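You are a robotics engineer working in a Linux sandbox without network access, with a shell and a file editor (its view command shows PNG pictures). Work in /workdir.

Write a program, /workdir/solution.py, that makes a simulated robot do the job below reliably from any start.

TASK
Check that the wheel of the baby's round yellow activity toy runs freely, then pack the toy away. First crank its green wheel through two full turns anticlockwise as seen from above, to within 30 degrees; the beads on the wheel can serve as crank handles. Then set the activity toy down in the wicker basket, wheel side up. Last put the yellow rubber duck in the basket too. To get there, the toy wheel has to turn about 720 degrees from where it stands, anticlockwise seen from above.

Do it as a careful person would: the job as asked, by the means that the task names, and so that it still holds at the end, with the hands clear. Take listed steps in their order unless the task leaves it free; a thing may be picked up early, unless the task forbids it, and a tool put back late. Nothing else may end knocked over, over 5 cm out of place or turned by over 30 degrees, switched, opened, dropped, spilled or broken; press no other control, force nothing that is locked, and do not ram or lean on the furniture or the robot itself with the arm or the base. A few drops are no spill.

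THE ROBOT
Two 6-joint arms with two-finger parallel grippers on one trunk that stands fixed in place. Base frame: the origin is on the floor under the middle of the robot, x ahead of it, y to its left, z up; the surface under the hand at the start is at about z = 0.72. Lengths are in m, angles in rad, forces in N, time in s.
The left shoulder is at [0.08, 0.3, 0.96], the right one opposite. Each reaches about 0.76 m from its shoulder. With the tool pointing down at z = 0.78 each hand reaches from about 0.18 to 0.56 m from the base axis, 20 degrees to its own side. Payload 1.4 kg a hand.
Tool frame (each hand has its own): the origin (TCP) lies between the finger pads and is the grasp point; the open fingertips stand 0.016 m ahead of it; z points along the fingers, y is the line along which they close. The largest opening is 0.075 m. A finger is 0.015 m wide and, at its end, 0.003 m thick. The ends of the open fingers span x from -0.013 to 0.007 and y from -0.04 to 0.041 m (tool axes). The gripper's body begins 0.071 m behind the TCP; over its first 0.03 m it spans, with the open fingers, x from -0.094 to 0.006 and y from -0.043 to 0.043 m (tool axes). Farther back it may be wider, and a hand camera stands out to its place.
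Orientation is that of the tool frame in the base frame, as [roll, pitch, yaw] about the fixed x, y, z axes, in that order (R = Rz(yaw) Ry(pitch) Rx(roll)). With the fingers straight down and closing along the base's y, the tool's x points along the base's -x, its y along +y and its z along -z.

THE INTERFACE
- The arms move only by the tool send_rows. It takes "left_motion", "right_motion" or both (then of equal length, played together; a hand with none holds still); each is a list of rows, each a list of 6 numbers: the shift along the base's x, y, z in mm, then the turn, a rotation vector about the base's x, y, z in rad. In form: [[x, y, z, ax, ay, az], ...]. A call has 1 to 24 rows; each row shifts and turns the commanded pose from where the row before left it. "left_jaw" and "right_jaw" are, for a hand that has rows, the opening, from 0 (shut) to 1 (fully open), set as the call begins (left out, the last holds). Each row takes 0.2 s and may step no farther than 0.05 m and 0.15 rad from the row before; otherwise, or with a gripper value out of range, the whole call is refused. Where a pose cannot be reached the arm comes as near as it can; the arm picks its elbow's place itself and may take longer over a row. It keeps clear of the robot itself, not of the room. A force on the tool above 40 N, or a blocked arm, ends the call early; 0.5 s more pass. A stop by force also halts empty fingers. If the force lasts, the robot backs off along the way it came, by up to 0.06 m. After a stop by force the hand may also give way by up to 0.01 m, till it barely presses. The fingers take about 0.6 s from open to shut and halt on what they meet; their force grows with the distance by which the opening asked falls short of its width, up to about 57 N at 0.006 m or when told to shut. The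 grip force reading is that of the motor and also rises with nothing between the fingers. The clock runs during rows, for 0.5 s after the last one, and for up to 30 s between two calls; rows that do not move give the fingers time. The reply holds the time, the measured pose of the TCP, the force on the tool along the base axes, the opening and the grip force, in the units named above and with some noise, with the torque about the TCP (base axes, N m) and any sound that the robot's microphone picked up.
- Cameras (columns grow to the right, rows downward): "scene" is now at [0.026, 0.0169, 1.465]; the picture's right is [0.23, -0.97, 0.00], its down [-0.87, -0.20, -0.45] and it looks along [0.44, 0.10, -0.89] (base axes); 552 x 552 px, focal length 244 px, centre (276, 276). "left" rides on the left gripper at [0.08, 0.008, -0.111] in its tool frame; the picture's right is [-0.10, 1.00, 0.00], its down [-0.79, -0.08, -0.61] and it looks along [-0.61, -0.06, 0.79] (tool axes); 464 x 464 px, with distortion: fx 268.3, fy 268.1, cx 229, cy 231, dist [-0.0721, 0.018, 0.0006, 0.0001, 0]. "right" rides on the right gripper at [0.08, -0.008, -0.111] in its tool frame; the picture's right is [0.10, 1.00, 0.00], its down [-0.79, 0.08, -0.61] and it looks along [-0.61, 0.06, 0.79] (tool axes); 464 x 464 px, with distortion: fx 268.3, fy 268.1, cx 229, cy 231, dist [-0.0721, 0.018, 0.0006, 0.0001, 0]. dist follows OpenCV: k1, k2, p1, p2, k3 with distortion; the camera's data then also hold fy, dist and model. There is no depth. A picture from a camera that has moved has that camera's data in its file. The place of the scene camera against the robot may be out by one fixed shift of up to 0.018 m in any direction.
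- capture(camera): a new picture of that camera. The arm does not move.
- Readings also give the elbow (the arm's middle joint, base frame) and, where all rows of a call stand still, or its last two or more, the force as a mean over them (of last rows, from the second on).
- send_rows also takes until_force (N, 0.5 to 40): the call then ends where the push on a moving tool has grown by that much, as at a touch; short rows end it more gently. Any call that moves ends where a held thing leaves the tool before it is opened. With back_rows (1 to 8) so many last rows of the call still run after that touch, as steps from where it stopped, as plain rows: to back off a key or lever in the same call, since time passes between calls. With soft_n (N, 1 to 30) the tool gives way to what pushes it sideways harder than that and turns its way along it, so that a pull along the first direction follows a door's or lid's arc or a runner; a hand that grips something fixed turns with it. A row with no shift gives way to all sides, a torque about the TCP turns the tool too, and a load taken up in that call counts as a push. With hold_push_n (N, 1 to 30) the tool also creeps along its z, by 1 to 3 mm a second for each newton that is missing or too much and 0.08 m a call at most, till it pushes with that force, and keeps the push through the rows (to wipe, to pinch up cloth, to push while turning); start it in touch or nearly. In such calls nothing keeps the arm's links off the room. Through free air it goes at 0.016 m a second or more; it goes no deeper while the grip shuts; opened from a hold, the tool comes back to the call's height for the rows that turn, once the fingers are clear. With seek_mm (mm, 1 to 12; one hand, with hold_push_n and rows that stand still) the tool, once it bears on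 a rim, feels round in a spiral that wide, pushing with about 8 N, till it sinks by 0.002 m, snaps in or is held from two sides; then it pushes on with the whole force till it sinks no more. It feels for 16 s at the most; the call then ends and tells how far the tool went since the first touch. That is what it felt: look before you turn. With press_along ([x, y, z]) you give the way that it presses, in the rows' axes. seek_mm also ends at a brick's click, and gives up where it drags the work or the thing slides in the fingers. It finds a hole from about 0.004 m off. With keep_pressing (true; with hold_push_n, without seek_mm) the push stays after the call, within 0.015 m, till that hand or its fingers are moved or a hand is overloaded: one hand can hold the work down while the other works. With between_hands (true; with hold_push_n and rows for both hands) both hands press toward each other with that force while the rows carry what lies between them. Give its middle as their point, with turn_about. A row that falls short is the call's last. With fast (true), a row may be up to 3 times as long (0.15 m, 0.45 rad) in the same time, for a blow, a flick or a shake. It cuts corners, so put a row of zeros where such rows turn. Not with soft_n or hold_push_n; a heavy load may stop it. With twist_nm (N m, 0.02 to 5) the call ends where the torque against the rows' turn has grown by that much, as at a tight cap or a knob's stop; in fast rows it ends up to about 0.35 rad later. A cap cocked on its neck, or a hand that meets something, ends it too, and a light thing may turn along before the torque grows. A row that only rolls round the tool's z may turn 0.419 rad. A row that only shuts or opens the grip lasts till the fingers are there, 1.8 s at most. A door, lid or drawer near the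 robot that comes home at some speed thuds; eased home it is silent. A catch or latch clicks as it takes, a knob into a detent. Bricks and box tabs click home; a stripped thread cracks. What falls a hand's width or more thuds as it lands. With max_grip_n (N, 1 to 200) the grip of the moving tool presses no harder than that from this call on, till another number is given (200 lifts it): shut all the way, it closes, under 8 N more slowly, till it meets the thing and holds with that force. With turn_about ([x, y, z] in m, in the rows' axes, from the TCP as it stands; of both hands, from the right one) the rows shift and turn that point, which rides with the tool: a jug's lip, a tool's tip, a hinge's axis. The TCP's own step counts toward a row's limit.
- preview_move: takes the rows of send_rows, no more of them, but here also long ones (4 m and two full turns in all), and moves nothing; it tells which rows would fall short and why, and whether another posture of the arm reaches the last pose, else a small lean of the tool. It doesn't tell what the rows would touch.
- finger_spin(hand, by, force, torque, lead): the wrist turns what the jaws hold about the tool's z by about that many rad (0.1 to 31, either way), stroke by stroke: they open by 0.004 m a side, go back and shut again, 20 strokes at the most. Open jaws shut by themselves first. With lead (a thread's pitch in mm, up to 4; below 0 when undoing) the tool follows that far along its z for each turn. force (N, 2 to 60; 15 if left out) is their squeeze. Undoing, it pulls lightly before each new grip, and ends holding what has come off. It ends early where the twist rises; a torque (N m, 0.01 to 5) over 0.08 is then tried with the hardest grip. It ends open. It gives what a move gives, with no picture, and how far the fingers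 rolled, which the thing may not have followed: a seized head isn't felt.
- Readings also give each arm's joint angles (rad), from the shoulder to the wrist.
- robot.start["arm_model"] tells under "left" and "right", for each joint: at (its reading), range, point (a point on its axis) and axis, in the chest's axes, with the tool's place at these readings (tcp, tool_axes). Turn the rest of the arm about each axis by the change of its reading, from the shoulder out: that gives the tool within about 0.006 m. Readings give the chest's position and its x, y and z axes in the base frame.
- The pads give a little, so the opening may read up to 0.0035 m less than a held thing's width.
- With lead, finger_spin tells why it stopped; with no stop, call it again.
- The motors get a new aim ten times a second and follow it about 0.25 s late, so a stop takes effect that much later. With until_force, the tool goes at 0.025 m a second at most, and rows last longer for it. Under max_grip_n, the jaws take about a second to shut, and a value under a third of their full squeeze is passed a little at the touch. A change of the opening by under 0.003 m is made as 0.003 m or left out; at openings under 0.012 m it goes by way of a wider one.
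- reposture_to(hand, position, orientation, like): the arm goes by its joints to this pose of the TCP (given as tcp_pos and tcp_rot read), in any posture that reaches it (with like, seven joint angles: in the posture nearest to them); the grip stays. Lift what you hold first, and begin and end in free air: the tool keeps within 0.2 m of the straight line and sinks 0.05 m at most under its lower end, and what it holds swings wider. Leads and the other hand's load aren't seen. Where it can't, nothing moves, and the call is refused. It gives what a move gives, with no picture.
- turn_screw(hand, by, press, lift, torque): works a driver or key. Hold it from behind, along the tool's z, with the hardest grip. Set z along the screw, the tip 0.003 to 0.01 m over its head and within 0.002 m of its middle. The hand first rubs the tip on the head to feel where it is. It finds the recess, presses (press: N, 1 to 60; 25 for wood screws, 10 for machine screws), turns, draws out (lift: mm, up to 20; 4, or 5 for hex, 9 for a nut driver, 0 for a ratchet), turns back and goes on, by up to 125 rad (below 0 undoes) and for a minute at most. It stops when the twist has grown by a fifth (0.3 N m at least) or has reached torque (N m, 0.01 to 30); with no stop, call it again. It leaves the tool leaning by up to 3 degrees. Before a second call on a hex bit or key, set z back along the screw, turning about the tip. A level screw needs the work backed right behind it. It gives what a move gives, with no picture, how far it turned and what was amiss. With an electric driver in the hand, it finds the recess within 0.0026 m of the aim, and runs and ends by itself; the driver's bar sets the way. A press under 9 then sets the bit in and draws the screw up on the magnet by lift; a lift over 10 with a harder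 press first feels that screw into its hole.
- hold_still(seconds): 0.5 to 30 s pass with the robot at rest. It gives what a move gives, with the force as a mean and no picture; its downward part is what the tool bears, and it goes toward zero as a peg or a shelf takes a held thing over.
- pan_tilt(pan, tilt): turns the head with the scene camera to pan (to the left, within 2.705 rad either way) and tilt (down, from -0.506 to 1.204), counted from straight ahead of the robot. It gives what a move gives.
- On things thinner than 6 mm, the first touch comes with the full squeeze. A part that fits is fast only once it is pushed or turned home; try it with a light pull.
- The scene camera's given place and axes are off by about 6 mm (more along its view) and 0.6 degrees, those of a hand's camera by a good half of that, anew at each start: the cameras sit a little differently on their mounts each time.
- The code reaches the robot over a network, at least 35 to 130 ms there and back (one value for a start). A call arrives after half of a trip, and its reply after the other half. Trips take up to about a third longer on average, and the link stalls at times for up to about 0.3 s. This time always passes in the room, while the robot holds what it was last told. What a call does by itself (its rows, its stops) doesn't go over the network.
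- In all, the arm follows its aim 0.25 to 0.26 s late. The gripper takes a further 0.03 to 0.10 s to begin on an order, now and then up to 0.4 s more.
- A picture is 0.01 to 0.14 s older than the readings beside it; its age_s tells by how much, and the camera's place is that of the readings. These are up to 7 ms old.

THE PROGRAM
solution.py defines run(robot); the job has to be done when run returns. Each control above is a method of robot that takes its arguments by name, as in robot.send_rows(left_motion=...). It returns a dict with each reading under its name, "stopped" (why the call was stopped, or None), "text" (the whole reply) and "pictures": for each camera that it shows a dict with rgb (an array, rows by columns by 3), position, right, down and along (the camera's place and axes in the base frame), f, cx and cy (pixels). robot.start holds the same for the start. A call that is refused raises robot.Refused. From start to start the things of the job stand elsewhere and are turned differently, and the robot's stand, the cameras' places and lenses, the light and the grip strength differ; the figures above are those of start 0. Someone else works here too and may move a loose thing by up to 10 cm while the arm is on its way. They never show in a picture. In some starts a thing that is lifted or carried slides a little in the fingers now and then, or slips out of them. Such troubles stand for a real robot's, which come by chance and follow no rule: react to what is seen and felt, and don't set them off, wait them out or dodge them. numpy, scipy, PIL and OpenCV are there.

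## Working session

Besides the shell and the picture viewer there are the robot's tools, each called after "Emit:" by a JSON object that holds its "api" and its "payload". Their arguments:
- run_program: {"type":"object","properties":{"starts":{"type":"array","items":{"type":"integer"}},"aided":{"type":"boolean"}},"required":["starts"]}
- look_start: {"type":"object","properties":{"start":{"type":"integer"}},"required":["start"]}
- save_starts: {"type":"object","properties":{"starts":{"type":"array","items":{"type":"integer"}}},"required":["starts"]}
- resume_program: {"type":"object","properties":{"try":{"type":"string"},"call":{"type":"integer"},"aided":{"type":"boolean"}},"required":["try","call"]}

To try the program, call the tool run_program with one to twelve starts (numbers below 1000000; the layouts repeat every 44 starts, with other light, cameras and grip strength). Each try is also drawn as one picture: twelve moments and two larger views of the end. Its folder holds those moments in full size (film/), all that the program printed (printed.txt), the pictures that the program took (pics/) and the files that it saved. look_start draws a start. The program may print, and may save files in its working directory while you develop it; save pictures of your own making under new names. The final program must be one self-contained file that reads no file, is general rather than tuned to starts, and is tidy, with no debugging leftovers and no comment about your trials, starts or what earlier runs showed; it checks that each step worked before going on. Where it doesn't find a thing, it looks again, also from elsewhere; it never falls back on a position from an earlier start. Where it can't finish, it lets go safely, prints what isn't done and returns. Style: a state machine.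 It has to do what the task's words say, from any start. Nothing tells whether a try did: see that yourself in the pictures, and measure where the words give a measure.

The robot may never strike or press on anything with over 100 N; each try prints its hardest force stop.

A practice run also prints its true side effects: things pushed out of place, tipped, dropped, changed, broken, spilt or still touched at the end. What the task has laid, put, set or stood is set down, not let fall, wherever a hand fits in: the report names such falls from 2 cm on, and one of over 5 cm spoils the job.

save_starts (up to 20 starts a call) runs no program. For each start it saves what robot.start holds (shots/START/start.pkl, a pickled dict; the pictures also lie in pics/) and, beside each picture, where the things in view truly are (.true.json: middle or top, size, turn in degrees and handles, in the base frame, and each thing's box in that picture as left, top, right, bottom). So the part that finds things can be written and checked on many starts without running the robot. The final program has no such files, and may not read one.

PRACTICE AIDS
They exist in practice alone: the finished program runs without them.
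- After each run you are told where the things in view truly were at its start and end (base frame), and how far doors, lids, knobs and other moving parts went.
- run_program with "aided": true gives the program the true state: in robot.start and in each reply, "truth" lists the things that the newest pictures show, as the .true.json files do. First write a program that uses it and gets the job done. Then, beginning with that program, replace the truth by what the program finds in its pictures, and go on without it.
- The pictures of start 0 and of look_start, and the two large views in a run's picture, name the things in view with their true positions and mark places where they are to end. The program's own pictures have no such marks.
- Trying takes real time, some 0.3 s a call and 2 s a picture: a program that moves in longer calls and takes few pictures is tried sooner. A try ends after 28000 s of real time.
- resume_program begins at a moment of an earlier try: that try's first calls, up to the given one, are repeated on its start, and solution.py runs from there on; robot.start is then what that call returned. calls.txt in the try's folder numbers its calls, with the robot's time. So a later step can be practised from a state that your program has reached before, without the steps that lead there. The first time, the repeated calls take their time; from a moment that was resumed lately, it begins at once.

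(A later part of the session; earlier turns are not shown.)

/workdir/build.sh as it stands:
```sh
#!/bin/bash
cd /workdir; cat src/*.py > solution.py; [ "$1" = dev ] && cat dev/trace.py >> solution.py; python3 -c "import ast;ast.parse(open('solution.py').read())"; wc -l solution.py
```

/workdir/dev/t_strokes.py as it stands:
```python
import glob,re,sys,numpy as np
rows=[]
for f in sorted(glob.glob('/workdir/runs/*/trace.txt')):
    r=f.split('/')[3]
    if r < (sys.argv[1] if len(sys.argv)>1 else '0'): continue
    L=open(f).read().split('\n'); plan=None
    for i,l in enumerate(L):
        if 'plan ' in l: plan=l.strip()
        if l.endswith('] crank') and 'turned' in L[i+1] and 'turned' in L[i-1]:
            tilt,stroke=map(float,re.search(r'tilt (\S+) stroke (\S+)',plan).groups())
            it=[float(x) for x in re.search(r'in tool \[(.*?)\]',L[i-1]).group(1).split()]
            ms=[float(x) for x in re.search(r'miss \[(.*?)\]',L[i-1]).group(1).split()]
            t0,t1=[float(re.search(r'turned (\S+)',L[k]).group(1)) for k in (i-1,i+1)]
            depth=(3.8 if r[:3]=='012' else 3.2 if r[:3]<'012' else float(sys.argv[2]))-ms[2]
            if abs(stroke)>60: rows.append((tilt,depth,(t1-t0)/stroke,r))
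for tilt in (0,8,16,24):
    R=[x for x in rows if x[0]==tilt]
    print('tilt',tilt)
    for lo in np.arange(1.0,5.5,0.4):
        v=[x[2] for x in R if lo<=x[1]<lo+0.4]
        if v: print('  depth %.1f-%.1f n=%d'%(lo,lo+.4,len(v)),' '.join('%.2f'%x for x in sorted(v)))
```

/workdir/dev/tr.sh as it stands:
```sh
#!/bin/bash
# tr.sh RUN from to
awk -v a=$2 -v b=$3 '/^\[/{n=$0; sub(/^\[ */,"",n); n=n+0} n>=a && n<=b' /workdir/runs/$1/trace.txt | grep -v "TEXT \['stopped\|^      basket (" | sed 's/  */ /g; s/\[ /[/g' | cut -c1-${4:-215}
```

```bash
cd /workdir && python3 dev/t_plan.py 2>&1 | cut -c1-200; ./build.sh dev
```

```text
0 crank: r c7.3 yaw-54 tilt24 stroke 110
     activity toy: r c9.9 yaw-34 tilt24 STOP -> [ 0.431 -0.023] clr 0.036 slack 0.88 | l c4.3 yaw11 tilt8 in -> [ 0.05 -0.  ] clr 0.027 slack 1.16 | 
     rubber duck: r c6.5 yaw16 tilt16 STOP -> [ 0.416 -0.027] clr 0.040 slack 0.96 | l c3.8 yaw81 tilt0 in -> [-0.094  0.03 ] clr 0.015 slack 0.68 |  5.9s
1 crank: r c4.1 yaw-93 tilt8 stroke 180
     activity toy: r c9.4 yaw-103 tilt0 STOP -> [ 0.404 -0.11 ] clr 0.033 slack 0.44 | l c5.6 yaw0 tilt16 in -> [-0.05 -0.  ] clr 0.033 slack 0.87 | 
     rubber duck: r c5.9 yaw-9 tilt0 STOP -> [ 0.397 -0.099] clr 0.040 slack 1.20 | l c4.7 yaw30 tilt16 in -> [0.094 0.021] clr 0.015 slack 0.98 |  4.2s
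2 crank: r c3.8 yaw-86 tilt0 stroke 180
     activity toy: l c4.2 yaw102 tilt0 in -> [0.05 0.  ] clr 0.023 slack 1.02 | 
     rubber duck: r c8.7 yaw-36 tilt24 STOP -> [ 0.389 -0.055] clr 0.034 slack 0.89 | r c5.1 yaw-65 tilt0 STOP -> [ 0.349 -0.055] clr 0.026 slack 0.97 | l c4.7 yaw20 tilt0 in -> [-0.1   -0.043] clr 0.
3 crank: r c3.5 yaw-106 tilt0 stroke 180
     activity toy: r c6.4 yaw-26 tilt0 STOP -> [ 0.421 -0.052] clr 0.033 slack 0.64 | l c4.3 yaw24 tilt8 in -> [0.05 0.  ] clr 0.029 slack 0.91 | 
     rubber duck: r c11.4 yaw-32 tilt32 STOP -> [ 0.428 -0.046] clr 0.040 slack 0.67 | l c3.8 yaw3 tilt8 in -> [-0.096 -0.038] clr 0.014 slack 0.76 |  5.2s
4 crank: r c8.6 yaw-43 tilt24 stroke 90
     activity toy: r c11.8 yaw-23 tilt24 STOP -> [ 0.477 -0.033] clr 0.036 slack 0.83 | l c5.3 yaw9 tilt16 in -> [-0.05  0.  ] clr 0.043 slack 0.87 | 
     rubber duck: r c19.5 yaw8 tilt48 STOP -> [ 0.444 -0.023] clr 0.038 slack 0.66 | l c4.1 yaw-102 tilt0 in -> [0.096 0.009] clr 0.016 slack 1.11 |  3.9s
5 crank: r c4.0 yaw-106 tilt8 stroke 180
     activity toy: l c4.4 yaw37 tilt8 in -> [-0.05 -0.  ] clr 0.029 slack 1.06 | 
     rubber duck: r c5.1 yaw-57 tilt0 STOP -> [ 0.463 -0.023] clr 0.040 slack 0.45 | l c4.1 yaw-2 tilt8 in -> [0.096 0.038] clr 0.014 slack 0.69 |  4.5s
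6 crank: r c3.5 yaw-103 tilt0 stroke 180
     activity toy: l c6.6 yaw-25 tilt24 in -> [0.05 0.  ] clr 0.040 slack 0.84 | 
     rubber duck: r c6.8 yaw16 tilt16 STOP -> [ 0.358 -0.081] clr 0.029 slack 1.08 | l c3.4 yaw-90 tilt0 in -> [-0.096 -0.038] clr 0.017 slack 0.40 |  4.3s
7 crank: r c3.7 yaw-68 tilt0 stroke 170
     activity toy: l c3.7 yaw66 tilt0 in -> [0.05 0.  ] clr 0.023 slack 0.95 | 
     rubber duck: r c7.3 yaw-3 tilt16 STOP -> [ 0.392 -0.063] clr 0.040 slack 1.04 | l c5.7 yaw-114 tilt0 in -> [-0.096  0.03 ] clr 0.010 slack 0.31 |  4.3s
8 crank: r c3.5 yaw-102 tilt0 stroke 180
     activity toy: l c4.9 yaw46 tilt16 in -> [0.05 0.  ] clr 0.036 slack 0.86 | 
     rubber duck: r c13.6 yaw18 tilt32 STOP -> [ 0.428 -0.022] clr 0.040 slack 1.04 | l c2.9 yaw103 tilt0 in -> [-0.099 -0.018] clr 0.016 slack 1.07 |  4.1s
9 crank: r c4.8 yaw-75 tilt0 stroke 180
     activity toy: r c3.5 yaw-65 tilt0 in -> [-0.05  0.  ] clr 0.023 slack 0.50 | 
     rubber duck: r c4.4 yaw-54 tilt0 in -> [ 0.096 -0.032] clr 0.016 slack 0.37 |  2.5s
10 crank: r c3.5 yaw-107 tilt0 stroke 180
     activity toy: l c6.8 yaw41 tilt24 in -> [-0.05  0.  ] clr 0.039 slack 0.88 | 
     rubber duck: r c9.1 yaw3 tilt24 STOP -> [ 0.446 -0.015] clr 0.040 slack 1.00 | l c3.1 yaw-99 tilt0 in -> [ 0.096 -0.03 ] clr 0.015 slack 0.60 |  4.8s
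11 crank: r c3.6 yaw-109 tilt0 stroke 180
     activity toy: l c5.2 yaw19 tilt16 in -> [0.05 0.  ] clr 0.032 slack 1.06 | 
     rubber duck: r c11.7 yaw10 tilt32 STOP -> [ 0.43  -0.037] clr 0.040 slack 0.94 | l c3.1 yaw-96 tilt0 in -> [-0.097  0.029] clr 0.017 slack 0.81 |  5.2s
12 crank: r c4.5 yaw-91 tilt8 stroke 180
     activity toy: l c6.2 yaw39 tilt24 in -> [0.05 0.  ] clr 0.043 slack 0.81 | 
     rubber duck: r c8.8 yaw60 tilt24 STOP -> [ 0.444 -0.023] clr 0.036 slack 1.03 | l c5.2 yaw-102 tilt0 in -> [-0.095  0.036] clr 0.017 slack 0.59 |  4.3s
13 crank: r c3.5 yaw-78 tilt0 stroke 180
     activity toy: r c7.3 yaw-68 tilt0 STOP -> [ 0.383 -0.076] clr 0.029 slack 0.69 | l c4.5 yaw69 tilt8 in -> [ 0.05 -0.  ] clr 0.025 slack 1.08 | 
     rubber duck: r c12.3 yaw7 tilt32 STOP -> [ 0.417 -0.048] clr 0.037 slack 0.94 | l c3.3 yaw-94 tilt0 in -> [-0.099  0.028] clr 0.018 slack 0.95 |  6.7s
15 crank: r c3.9 yaw-98 tilt8 stroke 180
     activity toy: r c6.6 yaw-108 tilt0 STOP -> [ 0.43 -0.03] clr 0.033 slack 0.30 | l c3.9 yaw42 tilt8 in -> [-0.05  0.  ] clr 0.030 slack 0.99 | 
     rubber duck: r c4.2 yaw-37 tilt0 STOP -> [ 0.442 -0.041] clr 0.040 slack 0.64 | l c3.9 yaw22 tilt8 in -> [0.096 0.037] clr 0.014 slack 0.78 |  5.3s
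16 crank: r c3.5 yaw-77 tilt0 stroke 180
     activity toy: l c5.9 yaw7 tilt16 in -> [ 0.05 -0.  ] clr 0.043 slack 0.77 | 
     rubber duck: r c6.2 yaw19 tilt16 STOP -> [ 0.409 -0.048] clr 0.028 slack 1.08 | l c3.1 yaw-107 tilt0 in -> [-0.097 -0.025] clr 0.017 slack 0.32 |  4.3s
17 crank: l c3.6 yaw-71 tilt0 stroke 180
     activity toy: l c3.5 yaw59 tilt0 in -> [ 0.05 -0.  ] clr 0.023 slack 1.20 | 
     rubber duck: r c6.0 yaw43 tilt0 STOP -> [ 0.426 -0.006] clr 0.040 slack 0.41 | l c4.1 yaw102 tilt0 in -> [-0.089  0.044] clr 0.013 slack 0.36 |  4.4s
18 crank: l c6.9 yaw-105 tilt16 stroke 110
     activity toy: l c4.0 yaw5 tilt8 in -> [0.05 0.  ] clr 0.027 slack 1.10 | 
     rubber duck: r c5.2 yaw-102 tilt0 STOP -> [ 0.337 -0.13 ] clr 0.040 slack 0.36 | l c3.9 yaw-3 tilt8 in -> [-0.096 -0.037] clr 0.013 slack 0.53 |  5.5s
19 crank: l c3.7 yaw-82 tilt8 stroke 180
     activity toy: l c4.1 yaw38 tilt8 in -> [0.05 0.  ] clr 0.035 slack 0.84 | 
     rubber duck: r c10.2 yaw4 tilt32 STOP -> [ 0.437 -0.043] clr 0.040 slack 0.94 | l c3.6 yaw-106 tilt0 in -> [-0.096  0.03 ] clr 0.015 slack 1.01 |  5.7s
1717 solution.py
```

Emit:
{"api": "run_program", "payload": {"starts": [47,51,53,56,57,58,59,60,61,62,63], "aided": true}}

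```text
start 47: the program ran to its end; ended at 432 s after 377 calls; force stops 0; side effects: none; picture: runs/013_start47/film.png
truly, at the start (base frame, m): toy wheel middle [0.459, -0.182, 0.759], turned to 0.0 degrees (shut 0.0, open 180.0); baby activity toy middle [0.461, -0.182, 0.736], turned -101.0 degrees; wicker basket top [0.443, 0.291, 0.728], turned -3.0 degrees; rubber duck middle [0.656, -0.298, 0.758], turned 116.0 degrees; wicker basket middle [0.443, 0.291, 0.785], turned -3.0 degrees; right toy key middle [0.415, -0.219, 0.754], slid to -0.0 (shut 0.0, open 0.003); toy car middle [0.45, -0.37, 0.751], turned -90.0 degrees; left toy key middle [0.432, -0.131, 0.754], slid to -0.0 (shut 0.0, open 0.003); screwdriver middle [0.818, 0.401, 0.733], turned 42.0 degrees
truly, at the end (base frame, m): toy wheel middle [0.5, 0.287, 0.767], turned to 711.7 degrees (shut 0.0, open 180.0); baby activity toy middle [0.502, 0.287, 0.744], turned -89.0 degrees; wicker basket top [0.443, 0.291, 0.728], turned -3.0 degrees; rubber duck middle [0.349, 0.262, 0.766], turned 169.0 degrees; wicker basket middle [0.443, 0.291, 0.785], turned -3.0 degrees; toy car middle [0.45, -0.37, 0.751], turned -90.0 degrees; left toy key middle [0.463, 0.331, 0.762], slid to -0.0 (shut 0.0, open 0.003)
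truly, parts that move: toy wheel turns from 0 (shut) to 180 (open) degrees: 0 at the start, 0 to 720.9 on the way, 711.7 at the end; right toy key slides from 0 (shut) to 3 (open) mm: -0 at the start, -0 to -0 on the way, -0 at the end; left toy key slides from 0 (shut) to 3 (open) mm: -0 at the start, -0 to -0 on the way, -0 at the end; left teal door pivot pin slides from 0 (shut) to 8 (open) mm: -0 at the start, -0 to -0 on the way, -0 at the end; left pink door pivot pin slides from 0 (shut) to 8 (open) mm: -0 at the start, -0 to -0 on the way, -0 at the end; right orange cabinet door turns from 0 (shut) to 150 (open) degrees: 0 at the start, 0 to 0 on the way, 0 at the end
#272 Setback: the rubber duck is not in view
#377 Done: the wheel turned 712 degrees; the toy and the duck are in the basket.
#377 calls 377 time 432.2 cpu 35

start 51: the program ran to its end; ended at 374 s after 342 calls; force stops 0; side effects: none; picture: runs/013_start51/film.png
truly, at the start (base frame, m): toy wheel middle [0.392, -0.045, 0.759], turned to 0.0 degrees (shut 0.0, open 180.0); baby activity toy middle [0.392, -0.043, 0.736], turned -5.0 degrees; wicker basket top [0.388, 0.225, 0.728], turned -178.0 degrees; rubber duck middle [0.58, -0.268, 0.758], turned 2.0 degrees; wicker basket middle [0.388, 0.225, 0.785], turned -178.0 degrees; toy car middle [0.3, -0.32, 0.751], turned -90.0 degrees; right toy key middle [0.434, -0.085, 0.754], slid to -0.0 (shut 0.0, open 0.003); left toy key middle [0.344, -0.077, 0.754], slid to -0.0 (shut 0.0, open 0.003); screwdriver middle [0.63, -0.468, 0.731], turned 84.0 degrees; screwdriver middle [0.668, 0.451, 0.733], turned 42.0 degrees; left teal door pivot pin middle [0.604, 0.547, 0.733], slid to -0.0 (shut 0.0,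 open 0.008); left teal door handle screw middle [0.598, 0.582, 0.754], turned to -0.0 degrees (shut 0.0, open 720.0); left pink door pivot pin middle [0.647, 0.577, 0.785], slid to -0.0 (shut 0.0, open 0.008)
truly, at the end (base frame, m): toy wheel middle [0.445, 0.225, 0.767], turned to 717.3 degrees (shut 0.0, open 180.0); baby activity toy middle [0.444, 0.227, 0.744], turned 4.0 degrees; wicker basket top [0.388, 0.225, 0.728], turned -178.0 degrees; rubber duck middle [0.29, 0.205, 0.766], turned 135.0 degrees; wicker basket middle [0.388, 0.225, 0.785], turned -178.0 degrees; toy car middle [0.3, -0.32, 0.751], turned -90.0 degrees; cabinet top panel middle [0.284, -0.815, 0.74], turned -94.0 degrees
truly, parts that move: toy wheel turns from 0 (shut) to 180 (open) degrees: 0 at the start, 0 to 719.8 on the way, 717.3 at the end; right toy key slides from 0 (shut) to 3 (open) mm: -0 at the start, -0 to -0 on the way, -0 at the end; left toy key slides from 0 (shut) to 3 (open) mm: -0 at the start, -0 to -0 on the way, -0 at the end; left teal door pivot pin slides from 0 (shut) to 8 (open) mm: -0 at the start, -0 to -0 on the way, -0 at the end; left teal door handle screw turns from 0 (shut) to 720 (open) degrees: -0 at the start, -0 to -0 on the way, -0 at the end; left pink door pivot pin slides from 0 (shut) to 8 (open) mm: -0 at the start, -0 to -0 on the way, -0 at the end; right orange cabinet door turns from 0 (shut) to 150 (open) degrees: 0 at the start, 0 to 0 on the way, 0 at the end; left orange cabinet door turns from 0 (shut) to 150 (open) degrees: 0 at the start, 0 to 0 on the way, 0 at the end
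#342 Done: the wheel turned 717 degrees; the toy and the duck are in the basket.
#342 calls 342 time 374.1 cpu 24

start 53: the program ran to its end; ended at 289 s after 235 calls; force stops 0; side effects: none; picture: runs/013_start53/film.png
truly, at the start (base frame, m): toy wheel middle [0.286, -0.281, 0.759], turned to 0.0 degrees (shut 0.0, open 180.0); baby activity toy middle [0.285, -0.282, 0.736], turned 134.0 degrees; wicker basket top [0.494, -0.062, 0.728], turned -44.0 degrees; rubber duck middle [0.172, -0.528, 0.758], turned -112.0 degrees; wicker basket middle [0.494, -0.062, 0.785], turned -44.0 degrees; left toy key middle [0.344, -0.288, 0.754], slid to -0.0 (shut 0.0, open 0.003); right toy key middle [0.281, -0.223, 0.754], slid to -0.0 (shut 0.0, open 0.003); microfibre cloth middle [0.731, -0.491, 0.726], its own corners [[0.685, -0.389, 0.723], [0.603, -0.501, 0.732], [0.796, -0.458, 0.728], [0.859, -0.479, 0.724]], 62% lying open; toy car middle [0.021, -0.474, 0.751], turned -135.0 degrees
truly, at the end (base frame, m): toy wheel middle [0.448, -0.03, 0.767], turned to 722.1 degrees (shut 0.0, open 180.0); baby activity toy middle [0.447, -0.031, 0.744], turned 132.0 degrees; wicker basket top [0.494, -0.062, 0.728], turned -44.0 degrees; rubber duck middle [0.525, -0.154, 0.766], turned 106.0 degrees; wicker basket middle [0.494, -0.062, 0.785], turned -44.0 degrees; toy car middle [0.021, -0.474, 0.751], turned -135.0 degrees; screwdriver middle [0.15, -0.812, 0.731], turned 39.0 degrees
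truly, parts that move: toy wheel turns from 0 (shut) to 180 (open) degrees: 0 at the start, 0 to 722.2 on the way, 722.1 at the end; left toy key slides from 0 (shut) to 3 (open) mm: -0 at the start, -0 to -0 on the way, -0 at the end; right toy key slides from 0 (shut) to 3 (open) mm: -0 at the start, -0 to -0 on the way, -0 at the end; left teal door pivot pin slides from 0 (shut) to 8 (open) mm: -0 at the start, -0 to -0 on the way, -0 at the end; right orange cabinet door turns from 0 (shut) to 150 (open) degrees: 0 at the start, 0 to 0 on the way, 0 at the end; left orange cabinet door turns from 0 (shut) to 150 (open) degrees: 0 at the start, 0 to 0 on the way, 0 at the end
#235 Done: the wheel turned 722 degrees; the toy and the duck are in the basket.
#235 calls 235 time 288.6 cpu 16

start 56: the program ran to its end; ended at 398 s after 356 calls; force stops 0; side effects: none; picture: runs/013_start56/film.png
truly, at the start (base frame, m): toy wheel middle [0.488, -0.044, 0.759], turned to 0.0 degrees (shut 0.0, open 180.0); baby activity toy middle [0.49, -0.044, 0.736], turned -101.0 degrees; wicker basket top [0.363, 0.252, 0.728], turned -19.0 degrees; rubber duck middle [0.595, -0.313, 0.758], turned 82.0 degrees; wicker basket middle [0.363, 0.252, 0.785], turned -19.0 degrees; toy car middle [0.3, -0.37, 0.751], turned -90.0 degrees; right toy key middle [0.444, -0.081, 0.754], slid to -0.0 (shut 0.0, open 0.003); left toy key middle [0.461, 0.007, 0.754], slid to -0.0 (shut 0.0, open 0.003); screwdriver middle [0.63, -0.518, 0.731], turned 84.0 degrees; screwdriver middle [0.668, 0.401, 0.733], turned 42.0 degrees
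truly, at the end (base frame, m): toy wheel middle [0.416, 0.23, 0.767], turned to 716.0 degrees (shut 0.0, open 180.0); baby activity toy middle [0.418, 0.229, 0.744], turned -112.0 degrees; wicker basket top [0.363, 0.252, 0.728], turned -19.0 degrees; rubber duck middle [0.286, 0.313, 0.766], turned 170.0 degrees; wicker basket middle [0.363, 0.252, 0.785], turned -19.0 degrees; toy car middle [0.3, -0.37, 0.751], turned -90.0 degrees; cabinet top panel middle [0.284, -0.865, 0.74], turned -94.0 degrees; left toy key middle [0.4, 0.285, 0.762], slid to -0.0 (shut 0.0, open 0.003)
truly, parts that move: toy wheel turns from 0 (shut) to 180 (open) degrees: 0 at the start, -0.2 to 719.8 on the way, 716 at the end; right toy key slides from 0 (shut) to 3 (open) mm: -0 at the start, -0 to -0 on the way, -0 at the end; left toy key slides from 0 (shut) to 3 (open) mm: -0 at the start, -0 to -0 on the way, -0 at the end; right pink door pivot pin slides from 0 (shut) to 8 (open) mm: -0 at the start, -0 to -0 on the way, -0 at the end; right orange cabinet door turns from 0 (shut) to 150 (open) degrees: 0 at the start, 0 to 0 on the way, 0 at the end; left orange cabinet door turns from 0 (shut) to 150 (open) degrees: 0 at the start, 0 to 0 on the way, 0 at the end
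#356 Done: the wheel turned 716 degrees; the toy and the duck are in the basket.
#356 calls 356 time 398.4 cpu 16

start 57: the program ran to its end; ended at 321 s after 293 calls; force stops 0; side effects: none; picture: runs/013_start57/film.png
truly, at the start (base frame, m): toy wheel middle [0.431, -0.178, 0.759], turned to 0.0 degrees (shut 0.0, open 180.0); baby activity toy middle [0.43, -0.177, 0.736], turned 46.0 degrees; wicker basket top [0.401, 0.174, 0.728], turned 3.0 degrees; rubber duck middle [0.693, -0.262, 0.758], turned -151.0 degrees; wicker basket middle [0.401, 0.174, 0.785], turned 3.0 degrees; left toy key middle [0.426, -0.236, 0.754], slid to -0.0 (shut 0.0, open 0.003); toy car middle [0.4, -0.42, 0.751], turned -90.0 degrees; right toy key middle [0.489, -0.171, 0.754], slid to -0.0 (shut 0.0, open 0.003); screwdriver middle [0.768, 0.351, 0.733], turned 42.0 degrees; screwdriver middle [0.73, -0.568, 0.731], turned 84.0 degrees
truly, at the end (base frame, m): toy wheel middle [0.352, 0.169, 0.767], turned to 718.9 degrees (shut 0.0, open 180.0); baby activity toy middle [0.352, 0.171, 0.744], turned 3.0 degrees; wicker basket top [0.401, 0.174, 0.728], turned 3.0 degrees; rubber duck middle [0.5, 0.147, 0.766], turned -151.0 degrees; wicker basket middle [0.401, 0.174, 0.785], turned 3.0 degrees; toy car middle [0.4, -0.42, 0.751], turned -90.0 degrees
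truly, parts that move: toy wheel turns from 0 (shut) to 180 (open) degrees: 0 at the start, 0 to 719 on the way, 718.9 at the end; left toy key slides from 0 (shut) to 3 (open) mm: -0 at the start, -0 to -0 on the way, -0 at the end; right toy key slides from 0 (shut) to 3 (open) mm: -0 at the start, -0 to -0 on the way, -0 at the end; right orange cabinet door turns from 0 (shut) to 150 (open) degrees: 0 at the start, 0 to 0 on the way, 0 at the end; left orange cabinet door turns from 0 (shut) to 150 (open) degrees: 0 at the start, 0 to 0 on the way, 0 at the end; right orange door handle screw turns from 0 (shut) to 720 (open) degrees: 0 at the start, 0 to 0 on the way, 0 at the end
#293 Done: the wheel turned 719 degrees; the toy and the duck are in the basket.
#293 calls 293 time 321.4 cpu 18

start 58: the program ran to its end; ended at 255 s after 207 calls; force stops 0; side effects: none; picture: runs/013_start58/film.png
truly, at the start (base frame, m): toy wheel middle [0.283, -0.277, 0.759], turned to 0.0 degrees (shut 0.0, open 180.0); baby activity toy middle [0.281, -0.276, 0.736], turned 88.0 degrees; wicker basket top [0.49, -0.037, 0.728], turned 145.0 degrees; wicker basket middle [0.49, -0.037, 0.785], turned 145.0 degrees; left toy key middle [0.317, -0.323, 0.754], slid to -0.0 (shut 0.0, open 0.003); right toy key middle [0.321, -0.233, 0.754], slid to -0.0 (shut 0.0, open 0.003); microfibre cloth middle [0.731, -0.491, 0.726], its own corners [[0.685, -0.389, 0.723], [0.603, -0.501, 0.732], [0.796, -0.458, 0.728], [0.859, -0.479, 0.724]], 62% lying open; toy car middle [0.021, -0.474, 0.751], turned -135.0 degrees
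truly, at the end (base frame, m): toy wheel middle [0.446, -0.02, 0.767], turned to 712.6 degrees (shut 0.0, open 180.0); baby activity toy middle [0.445, -0.018, 0.744], turned 49.0 degrees; wicker basket top [0.49, -0.037, 0.728], turned 145.0 degrees; rubber duck middle [0.549, -0.123, 0.766], turned 139.0 degrees; wicker basket middle [0.49, -0.037, 0.785], turned 145.0 degrees; toy car middle [0.021, -0.474, 0.751], turned -135.0 degrees; screwdriver middle [0.15, -0.812, 0.731], turned 39.0 degrees
truly, parts that move: toy wheel turns from 0 (shut) to 180 (open) degrees: 0 at the start, 0 to 718 on the way, 712.6 at the end; left toy key slides from 0 (shut) to 3 (open) mm: -0 at the start, -0 to -0 on the way, -0 at the end; right toy key slides from 0 (shut) to 3 (open) mm: -0 at the start, -0 to -0 on the way, -0 at the end; right orange cabinet door turns from 0 (shut) to 150 (open) degrees: 0 at the start, 0 to 0 on the way, 0 at the end; left orange cabinet door turns from 0 (shut) to 150 (open) degrees: 0 at the start, 0 to 0 on the way, 0 at the end
#193 Setback: the rubber duck slipped out of the right hand
#207 Done: the wheel turned 713 degrees; the toy and the duck are in the basket.
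#207 calls 207 time 254.8 cpu 12

start 59: the program ran to its end; ended at 412 s after 381 calls; force stops 0; side effects: none; picture: runs/013_start59/film.png
truly, at the start (base frame, m): toy wheel middle [0.494, -0.072, 0.759], turned to 0.0 degrees (shut 0.0, open 180.0); baby activity toy middle [0.494, -0.074, 0.736], turned 179.0 degrees; wicker basket top [0.435, 0.271, 0.728], turned -174.0 degrees; rubber duck middle [0.489, -0.336, 0.758], turned 139.0 degrees; wicker basket middle [0.435, 0.271, 0.785], turned -174.0 degrees; toy car middle [0.35, -0.37, 0.751], turned -90.0 degrees; right toy key middle [0.449, -0.036, 0.754], slid to -0.0 (shut 0.0, open 0.003); left toy key middle [0.539, -0.036, 0.754], slid to -0.0 (shut 0.0, open 0.003); screwdriver middle [0.68, -0.518, 0.731], turned 84.0 degrees; screwdriver middle [0.718, 0.401, 0.733], turned 42.0 degrees; left pink door handle screw middle [0.69, 0.562, 0.806], turned to -0.0 degrees (shut 0.0, open 720.0)
truly, at the end (base frame, m): toy wheel middle [0.39, 0.253, 0.767], turned to 716.0 degrees (shut 0.0, open 180.0); baby activity toy middle [0.39, 0.251, 0.744], turned -176.0 degrees; wicker basket top [0.435, 0.271, 0.728], turned -174.0 degrees; rubber duck middle [0.524, 0.311, 0.766], turned 98.0 degrees; wicker basket middle [0.435, 0.271, 0.785], turned -174.0 degrees; toy car middle [0.35, -0.37, 0.751], turned -90.0 degrees; right toy key middle [0.343, 0.286, 0.762], slid to -0.0 (shut 0.0, open 0.003); left toy key middle [0.432, 0.292, 0.762], slid to -0.0 (shut 0.0, open 0.003); cabinet top panel middle [0.334, -0.865, 0.74], turned -94.0 degrees
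truly, parts that move: toy wheel turns from 0 (shut) to 180 (open) degrees: 0 at the start, -0.1 to 718.2 on the way, 716 at the end; right toy key slides from 0 (shut) to 3 (open) mm: -0 at the start, -0 to -0 on the way, -0 at the end; left toy key slides from 0 (shut) to 3 (open) mm: -0 at the start, -0 to -0 on the way, -0 at the end; left pink door handle screw turns from 0 (shut) to 720 (open) degrees: -0 at the start, -0 to -0 on the way, -0 at the end; right pink door pivot pin slides from 0 (shut) to 8 (open) mm: -0 at the start, -0 to -0 on the way, -0 at the end
#381 Done: the wheel turned 716 degrees; the toy and the duck are in the basket.
#381 calls 381 time 411.7 cpu 18

start 60: the program ran to its end; ended at 349 s after 291 calls; force stops 0; side effects: none; picture: runs/013_start60/film.png
truly, at the start (base frame, m): toy wheel middle [0.354, -0.151, 0.759], turned to 0.0 degrees (shut 0.0, open 180.0); baby activity toy middle [0.356, -0.152, 0.736], turned -129.0 degrees; wicker basket top [0.464, 0.229, 0.728], turned -85.0 degrees; rubber duck middle [0.561, -0.212, 0.758], turned 28.0 degrees; wicker basket middle [0.464, 0.229, 0.785], turned -85.0 degrees; toy car middle [0.35, -0.42, 0.751], turned -90.0 degrees; right toy key middle [0.298, -0.163, 0.754], slid to -0.0 (shut 0.0, open 0.003); left toy key middle [0.354, -0.093, 0.754], slid to -0.0 (shut 0.0, open 0.003); screwdriver middle [0.718, 0.351, 0.733], turned 42.0 degrees; screwdriver middle [0.68, -0.568, 0.731], turned 84.0 degrees; loose right pink cabinet door middle [0.692, 0.627, 0.855], turned 132.0 degrees
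truly, at the end (base frame, m): toy wheel middle [0.471, 0.175, 0.767], turned to 706.8 degrees (shut 0.0, open 180.0); baby activity toy middle [0.471, 0.173, 0.744], turned -179.0 degrees; wicker basket top [0.464, 0.229, 0.728], turned -85.0 degrees; rubber duck middle [0.436, 0.316, 0.766], turned 58.0 degrees; wicker basket middle [0.464, 0.229, 0.785], turned -85.0 degrees; toy car middle [0.35, -0.42, 0.751], turned -90.0 degrees
truly, parts that move: toy wheel turns from 0 (shut) to 180 (open) degrees: 0 at the start, 0 to 711.5 on the way, 706.8 at the end; right toy key slides from 0 (shut) to 3 (open) mm: -0 at the start, -0 to -0 on the way, -0 at the end; left toy key slides from 0 (shut) to 3 (open) mm: -0 at the start, -0 to -0 on the way, -0 at the end; right orange cabinet door turns from 0 (shut) to 150 (open) degrees: 0 at the start, 0 to 0 on the way, 0 at the end; left orange cabinet door turns from 0 (shut) to 150 (open) degrees: 0 at the start, 0 to 0 on the way, 0 at the end
#291 Done: the wheel turned 707 degrees; the toy and the duck are in the basket.
#291 calls 291 time 348.9 cpu 20

start 61: the program ran to its end; ended at 411 s after 381 calls; force stops 0; side effects: none; picture: runs/013_start61/film.png
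truly, at the start (base frame, m): toy wheel middle [0.413, 0.02, 0.759], turned to 0.0 degrees (shut 0.0, open 180.0); baby activity toy middle [0.411, 0.02, 0.736], turned 92.0 degrees; wicker basket top [0.444, 0.272, 0.728], turned 173.0 degrees; rubber duck middle [0.452, -0.166, 0.758], turned -122.0 degrees; wicker basket middle [0.444, 0.272, 0.785], turned 173.0 degrees; toy car middle [0.35, -0.37, 0.751], turned -90.0 degrees; left toy key middle [0.451, -0.024, 0.754], slid to -0.0 (shut 0.0, open 0.003); screwdriver middle [0.68, -0.518, 0.731], turned 84.0 degrees; screwdriver middle [0.718, 0.401, 0.733], turned 42.0 degrees
truly, at the end (base frame, m): toy wheel middle [0.399, 0.277, 0.767], turned to 719.9 degrees (shut 0.0, open 180.0); baby activity toy middle [0.397, 0.277, 0.744], turned 83.0 degrees; wicker basket top [0.444, 0.272, 0.728], turned 173.0 degrees; rubber duck middle [0.526, 0.214, 0.766], turned -87.0 degrees; wicker basket middle [0.444, 0.272, 0.785], turned 173.0 degrees; toy car middle [0.35, -0.37, 0.751], turned -90.0 degrees; cabinet top panel middle [0.334, -0.865, 0.74], turned -94.0 degrees; right toy key middle [0.441, 0.317, 0.762], slid to -0.0 (shut 0.0, open 0.003)
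truly, parts that move: toy wheel turns from 0 (shut) to 180 (open) degrees: 0 at the start, 0 to 720.1 on the way, 719.9 at the end; left toy key slides from 0 (shut) to 3 (open) mm: -0 at the start, -0 to -0 on the way, -0 at the end; right toy key slides from 0 (shut) to 3 (open) mm: -0 at the start, -0 to -0 on the way, -0 at the end; right pink door pivot pin slides from 0 (shut) to 8 (open) mm: -0 at the start, -0 to -0 on the way, -0 at the end; left pink door handle screw turns from 0 (shut) to 720 (open) degrees: -0 at the start, -0 to -0 on the way, -0 at the end; left teal door pivot pin slides from 0 (shut) to 8 (open) mm: -0 at the start, -0 to -0 on the way, -0 at the end
#283 Setback: the rubber duck slipped out of the right hand
#381 Done: the wheel turned 720 degrees; the toy and the duck are in the basket.
#381 calls 381 time 410.5 cpu 23

start 62: the program ran to its end; ended at 505 s after 479 calls; force stops 0; side effects: none; picture: runs/013_start62/film.png
truly, at the start (base frame, m): toy wheel middle [0.265, -0.136, 0.759], turned to 0.0 degrees (shut 0.0, open 180.0); baby activity toy middle [0.264, -0.134, 0.736], turned 32.0 degrees; wicker basket top [0.433, 0.2, 0.728], turned -80.0 degrees; rubber duck middle [0.559, -0.3, 0.758], turned 73.0 degrees; wicker basket middle [0.433, 0.2, 0.785], turned -80.0 degrees; toy car middle [0.3, -0.42, 0.751], turned -90.0 degrees; right toy key middle [0.322, -0.142, 0.754], slid to -0.0 (shut 0.0, open 0.003); left toy key middle [0.246, -0.19, 0.754], slid to -0.0 (shut 0.0, open 0.003); screwdriver middle [0.668, 0.351, 0.733], turned 42.0 degrees; screwdriver middle [0.63, -0.568, 0.731], turned 84.0 degrees; loose right pink cabinet door middle [0.642, 0.627, 0.855], turned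 132.0 degrees; loose left teal cabinet door middle [0.694, 0.61, 0.75], turned 117.0 degrees
truly, at the end (base frame, m): toy wheel middle [0.442, 0.15, 0.767], turned to 719.3 degrees (shut 0.0, open 180.0); baby activity toy middle [0.442, 0.152, 0.744], turned 3.0 degrees; wicker basket top [0.433, 0.2, 0.728], turned -80.0 degrees; rubber duck middle [0.405, 0.29, 0.766], turned 153.0 degrees; wicker basket middle [0.433, 0.2, 0.785], turned -80.0 degrees; toy car middle [0.3, -0.42, 0.751], turned -90.0 degrees
truly, parts that move: toy wheel turns from 0 (shut) to 180 (open) degrees: 0 at the start, -0.4 to 720.2 on the way, 719.3 at the end; right toy key slides from 0 (shut) to 3 (open) mm: -0 at the start, -0 to -0 on the way, -0 at the end; left toy key slides from 0 (shut) to 3 (open) mm: -0 at the start, -0 to -0 on the way, -0 at the end; left teal door handle screw turns from 0 (shut) to 720 (open) degrees: -0 at the start, -0 to -0 on the way, -0 at the end; left pink door pivot pin slides from 0 (shut) to 8 (open) mm: -0 at the start, -0 to -0 on the way, -0 at the end; right orange cabinet door turns from 0 (shut) to 150 (open) degrees: 0 at the start, 0 to 0 on the way, 0 at the end; left orange cabinet door turns from 0 (shut) to 150 (open) degrees: 0 at the start, 0 to 0 on the way, 0 at the end
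#422 Setback: the rubber duck slipped out of the left hand
#479 Done: the wheel turned 719 degrees; the toy and the duck are in the basket.
#479 calls 479 time 505.1 cpu 26

start 63: the program ran to its end; ended at 369 s after 329 calls; force stops 0; side effects: none; picture: runs/013_start63/film.png
truly, at the start (base frame, m): toy wheel middle [0.39, -0.059, 0.759], turned to 0.0 degrees (shut 0.0, open 180.0); baby activity toy middle [0.388, -0.058, 0.736], turned 71.0 degrees; wicker basket top [0.451, 0.269, 0.728], turned 10.0 degrees; rubber duck middle [0.678, -0.233, 0.758], turned -167.0 degrees; wicker basket middle [0.451, 0.269, 0.785], turned 10.0 degrees; toy car middle [0.4, -0.32, 0.751], turned -90.0 degrees; left toy key middle [0.41, -0.113, 0.754], slid to -0.0 (shut 0.0, open 0.003); right toy key middle [0.438, -0.028, 0.754], slid to -0.0 (shut 0.0, open 0.003); screwdriver middle [0.768, 0.451, 0.733], turned 42.0 degrees
truly, at the end (base frame, m): toy wheel middle [0.502, 0.276, 0.767], turned to 718.4 degrees (shut 0.0, open 180.0); baby activity toy middle [0.5, 0.276, 0.744], turned 102.0 degrees; wicker basket top [0.451, 0.269, 0.728], turned 10.0 degrees; rubber duck middle [0.351, 0.278, 0.766], turned -59.0 degrees; wicker basket middle [0.451, 0.269, 0.785], turned 10.0 degrees; cabinet top panel middle [0.384, -0.815, 0.74], turned -94.0 degrees; toy car middle [0.4, -0.32, 0.751], turned -90.0 degrees
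truly, parts that move: toy wheel turns from 0 (shut) to 180 (open) degrees: 0 at the start, 0 to 719.4 on the way, 718.4 at the end; left toy key slides from 0 (shut) to 3 (open) mm: -0 at the start, -0 to -0 on the way, -0 at the end; right toy key slides from 0 (shut) to 3 (open) mm: -0 at the start, -0 to -0 on the way, -0 at the end; right orange cabinet door turns from 0 (shut) to 150 (open) degrees: 0 at the start, 0 to 0 on the way, 0 at the end; right orange door handle screw turns from 0 (shut) to 720 (open) degrees: 0 at the start, 0 to 0 on the way, 0 at the end
#329 Done: the wheel turned 719 degrees; the toy and the duck are in the basket.
#329 calls 329 time 368.4 cpu 17
```

```bash
cd /workdir && dev/tr.sh 013_start47 255 290; echo; dev/tr.sh 013_start58 180 210; echo; dev/tr.sh 013_start61 275 292;  echo; dev/tr.sh 013_start62 410 430; python3 dev/t_strokes.py 013 2.5
```

```text
[272 299.8] recover
[273 302.8] survey
 basket by head (array([0.445, 0.288, 0.721]), -2.7, 0.82)
[276 308.1] decide
[276 308.1] search
 #279 duck q 0.97 at [0.666 -0.29 0.743] yaw 119 lean 0.0 in tool [-170.1 18.8 224.1] miss [-178.3 -22.2 212.9] gap 0.0681 ([0.661, -0.297, 0.758], 119.0, 0, '')
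[279 312.5] decide
 plan right rubber duck cost 13.1 yaw 8 tilt 24 stroke 0 stop True
[279 312.5] approach
 #284 duck q 0.89 at [0.664 -0.295 0.759] yaw 121 lean 0.0 in tool [-5.5 0.6 57.7] miss [-23.4 -4. 49.3] gap 0.0681 ([0.661, -0.297, 0.758], 119.0, 0, '')
[284 319.4] decide
 plan right rubber duck cost 11.8 yaw 8 tilt 24 stroke 0 stop True
[284 319.4] approach
 #289 duck q 0.95 at [0.664 -0.296 0.758] yaw 121 lean 0.0 in tool [-12. -0.6 59.4] miss [-29.1 -4.2 48.9] gap 0.0681 ([0.661, -0.297, 0.758], 119.0, 0, '')
[289 324.6] grip
 #292 duck q 0.87 at [0.664 -0.295 0.758] yaw 121 lean 0.0 in tool [-2.4 0.8 27.5] miss [-8.4 -2.3 22.9] gap 0.0681 ([0.661, -0.297, 0.758], 119.0, 0, '')
 #294 duck q 0.93 at [0.665 -0.294 0.758] yaw 120 lean 0.0 in tool [-4.4 1.6 9.5] miss [-2.7 -2. 5.8] gap 0.0681 ([0.661, -0.297, 0.758], 119.0, 0, '')
 #302 duck q 0.89 at [0.667 -0.294 0.758] yaw 120 lean 0.0 in tool [-3.4 0.7 4.9] miss [-0.1 -0.7 2. ] gap 0.0681 ([0.661, -0.296, 0.758], 119.0, 0, '')

[183 203.7] lift
[184 205.4] carry_to_basket
 basket by head (array([0.486, -0.049, 0.718]), 144.5, 0.66)
 STOP stopped in row 2 (right hand): the held thing left the tool; the commanded pose is now the measured one
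 TEXT ['heard: thud', 'stopped in row 2 (right hand): the held thing left the tool; the commanded pose is now the measured one']
Setback: the rubber duck slipped out of the right hand
[193 229.5] recover
[195 231.4] survey
 basket by head (array([0.484, -0.048, 0.721]), 145.3, 0.92)
[199 240.6] decide
[199 240.6] search
 #202 duck q 0.63 at [0.548 -0.124 0.76 ] yaw 138 lean 0.0 in tool [-88.3 -82.8 208.6] miss [-140.7 13.5 194.9] gap 0.0683 ([0.549, -0.123, 0.766], 139.0, 0, '')
[202 245.8] decide
[202 245.8] verify
 #205 toy q 0.87 at [0.445 -0.021 0.744] yaw 48 lean 0.0 in tool [-30.7 42.8 222.2] turned 712.6 skew [-0.6 -0.1] gap 0.0683 ([0.445, -0.018, 0.744], 49.0, 0, 712.6)
 #205 duck q 0.69 at [0.546 -0.123 0.763] yaw 139 lean 0.0 in tool [-62.6 -81.8 205.8] miss [-123. 22.8 192.4] gap 0.0683 ([0.549, -0.123, 0.766], 139.0, 0, '')
[205 248.2] finish
Done: the wheel turned 713 degrees; the toy and the duck are in the basket.
calls 207 time 254.8 cpu 12

[282 289.9] lift
 STOP stopped in row 6 (right hand): the held thing left the tool; the commanded pose is now the measured one
Setback: the rubber duck slipped out of the right hand
[283 293.0] recover
[286 296.5] survey
 basket by head (array([0.444, 0.27 , 0.722]), 173.7, 0.76)
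[290 302.7] decide
 plan right rubber duck cost 6.0 yaw 56 tilt 0 stroke 0 stop True
[290 302.7] approach
 #296 duck q 0.82 at [0.424 -0.193 0.748] yaw -113 lean 0.0 in tool [-3.9 10.1 77.6] miss [9.7 -3.8 74.5] gap 0.0678 ([0.426, -0.193, 0.758], -114.0, 0, '')

[421 426.2] lift
 STOP stopped in row 6 (left hand): the held thing left the tool; the commanded pose is now the measured one
Setback: the rubber duck slipped out of the left hand
[422 428.5] recover
[424 430.5] survey
 basket by head (array([0.436, 0.195, 0.72 ]), 100.2, 0.6)
[428 438.6] decide
 plan left rubber duck cost 3.5 yaw -14 tilt 0 stroke 0 stop False
[428 438.6] approach
 #434 duck q 0.86 at [0.329 -0.094 0.753] yaw 133 lean 0.0 in tool [0.7 -0.5 69.9] miss [2.1 -4.4 66.9] gap 0.0683 ([0.332, -0.086, 0.758], 133.0, 0, '')
tilt 0
  depth 1.8-2.2 n=4 0.98 0.99 1.01 1.01
  depth 2.2-2.6 n=7 0.98 1.00 1.00 1.01 1.01 1.01 1.01
  depth 2.6-3.0 n=15 0.99 0.99 0.99 0.99 0.99 1.00 1.00 1.00 1.00 1.00 1.01 1.01 1.01 1.01 1.02
  depth 3.0-3.4 n=3 0.97 0.98 1.00
tilt 8
  depth 1.8-2.2 n=3 0.97 0.99 0.99
  depth 2.2-2.6 n=5 0.96 0.97 0.97 0.98 0.99
  depth 3.0-3.4 n=3 0.97 0.98 0.98
tilt 16
  depth 1.4-1.8 n=1 1.04
  depth 1.8-2.2 n=3 0.96 0.97 1.00
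  depth 2.2-2.6 n=4 0.96 0.97 0.97 0.99
  depth 3.4-3.8 n=1 0.99
tilt 24
```

```bash
cd /workdir; ls; ls src dev; wc -l src/*.py; cat build.sh
```

```text
build.sh
dev
pics
runs
shots
solution.py
src
start0
view
dev:
M.pkl
ba.py
basketba.py
duckba.py
duckba2.py
e1.py
e2.py
e3.py
e4.py
ed.py
explib.py
high.pkl
keys.py
kin.py
load.py
montage.py
ranges.py
scenes.pkl
sheet.py
t_basket.py
t_cloth.py
t_crank.py
t_duck.py
t_duck2.py
t_duckall.py
t_dv.py
t_false.py
t_held.py
t_plan.py
t_slip.py
t_spot.py
t_strokes.py
t_toy.py
tips.py
tips2.py
tmp.pkl
toyfit0.py
tr.sh
trace.py
xlib.py

src:
00_head.py
10_geometry.py
20_view.py
30_toy.py
35_duck.py
40_basket.py
50_things.py
60_arm.py
70_plan.py
80_job.py
   69 src/00_head.py
   84 src/10_geometry.py
  150 src/20_view.py
  140 src/30_toy.py
  150 src/35_duck.py
   90 src/40_basket.py
  199 src/50_things.py
  195 src/60_arm.py
  186 src/70_plan.py
  370 src/80_job.py
 1633 total
#!/bin/bash
cd /workdir; cat src/*.py > solution.py; [ "$1" = dev ] && cat dev/trace.py >> solution.py; python3 -c "import ast;ast.parse(open('solution.py').read())"; wc -l solution.py
```

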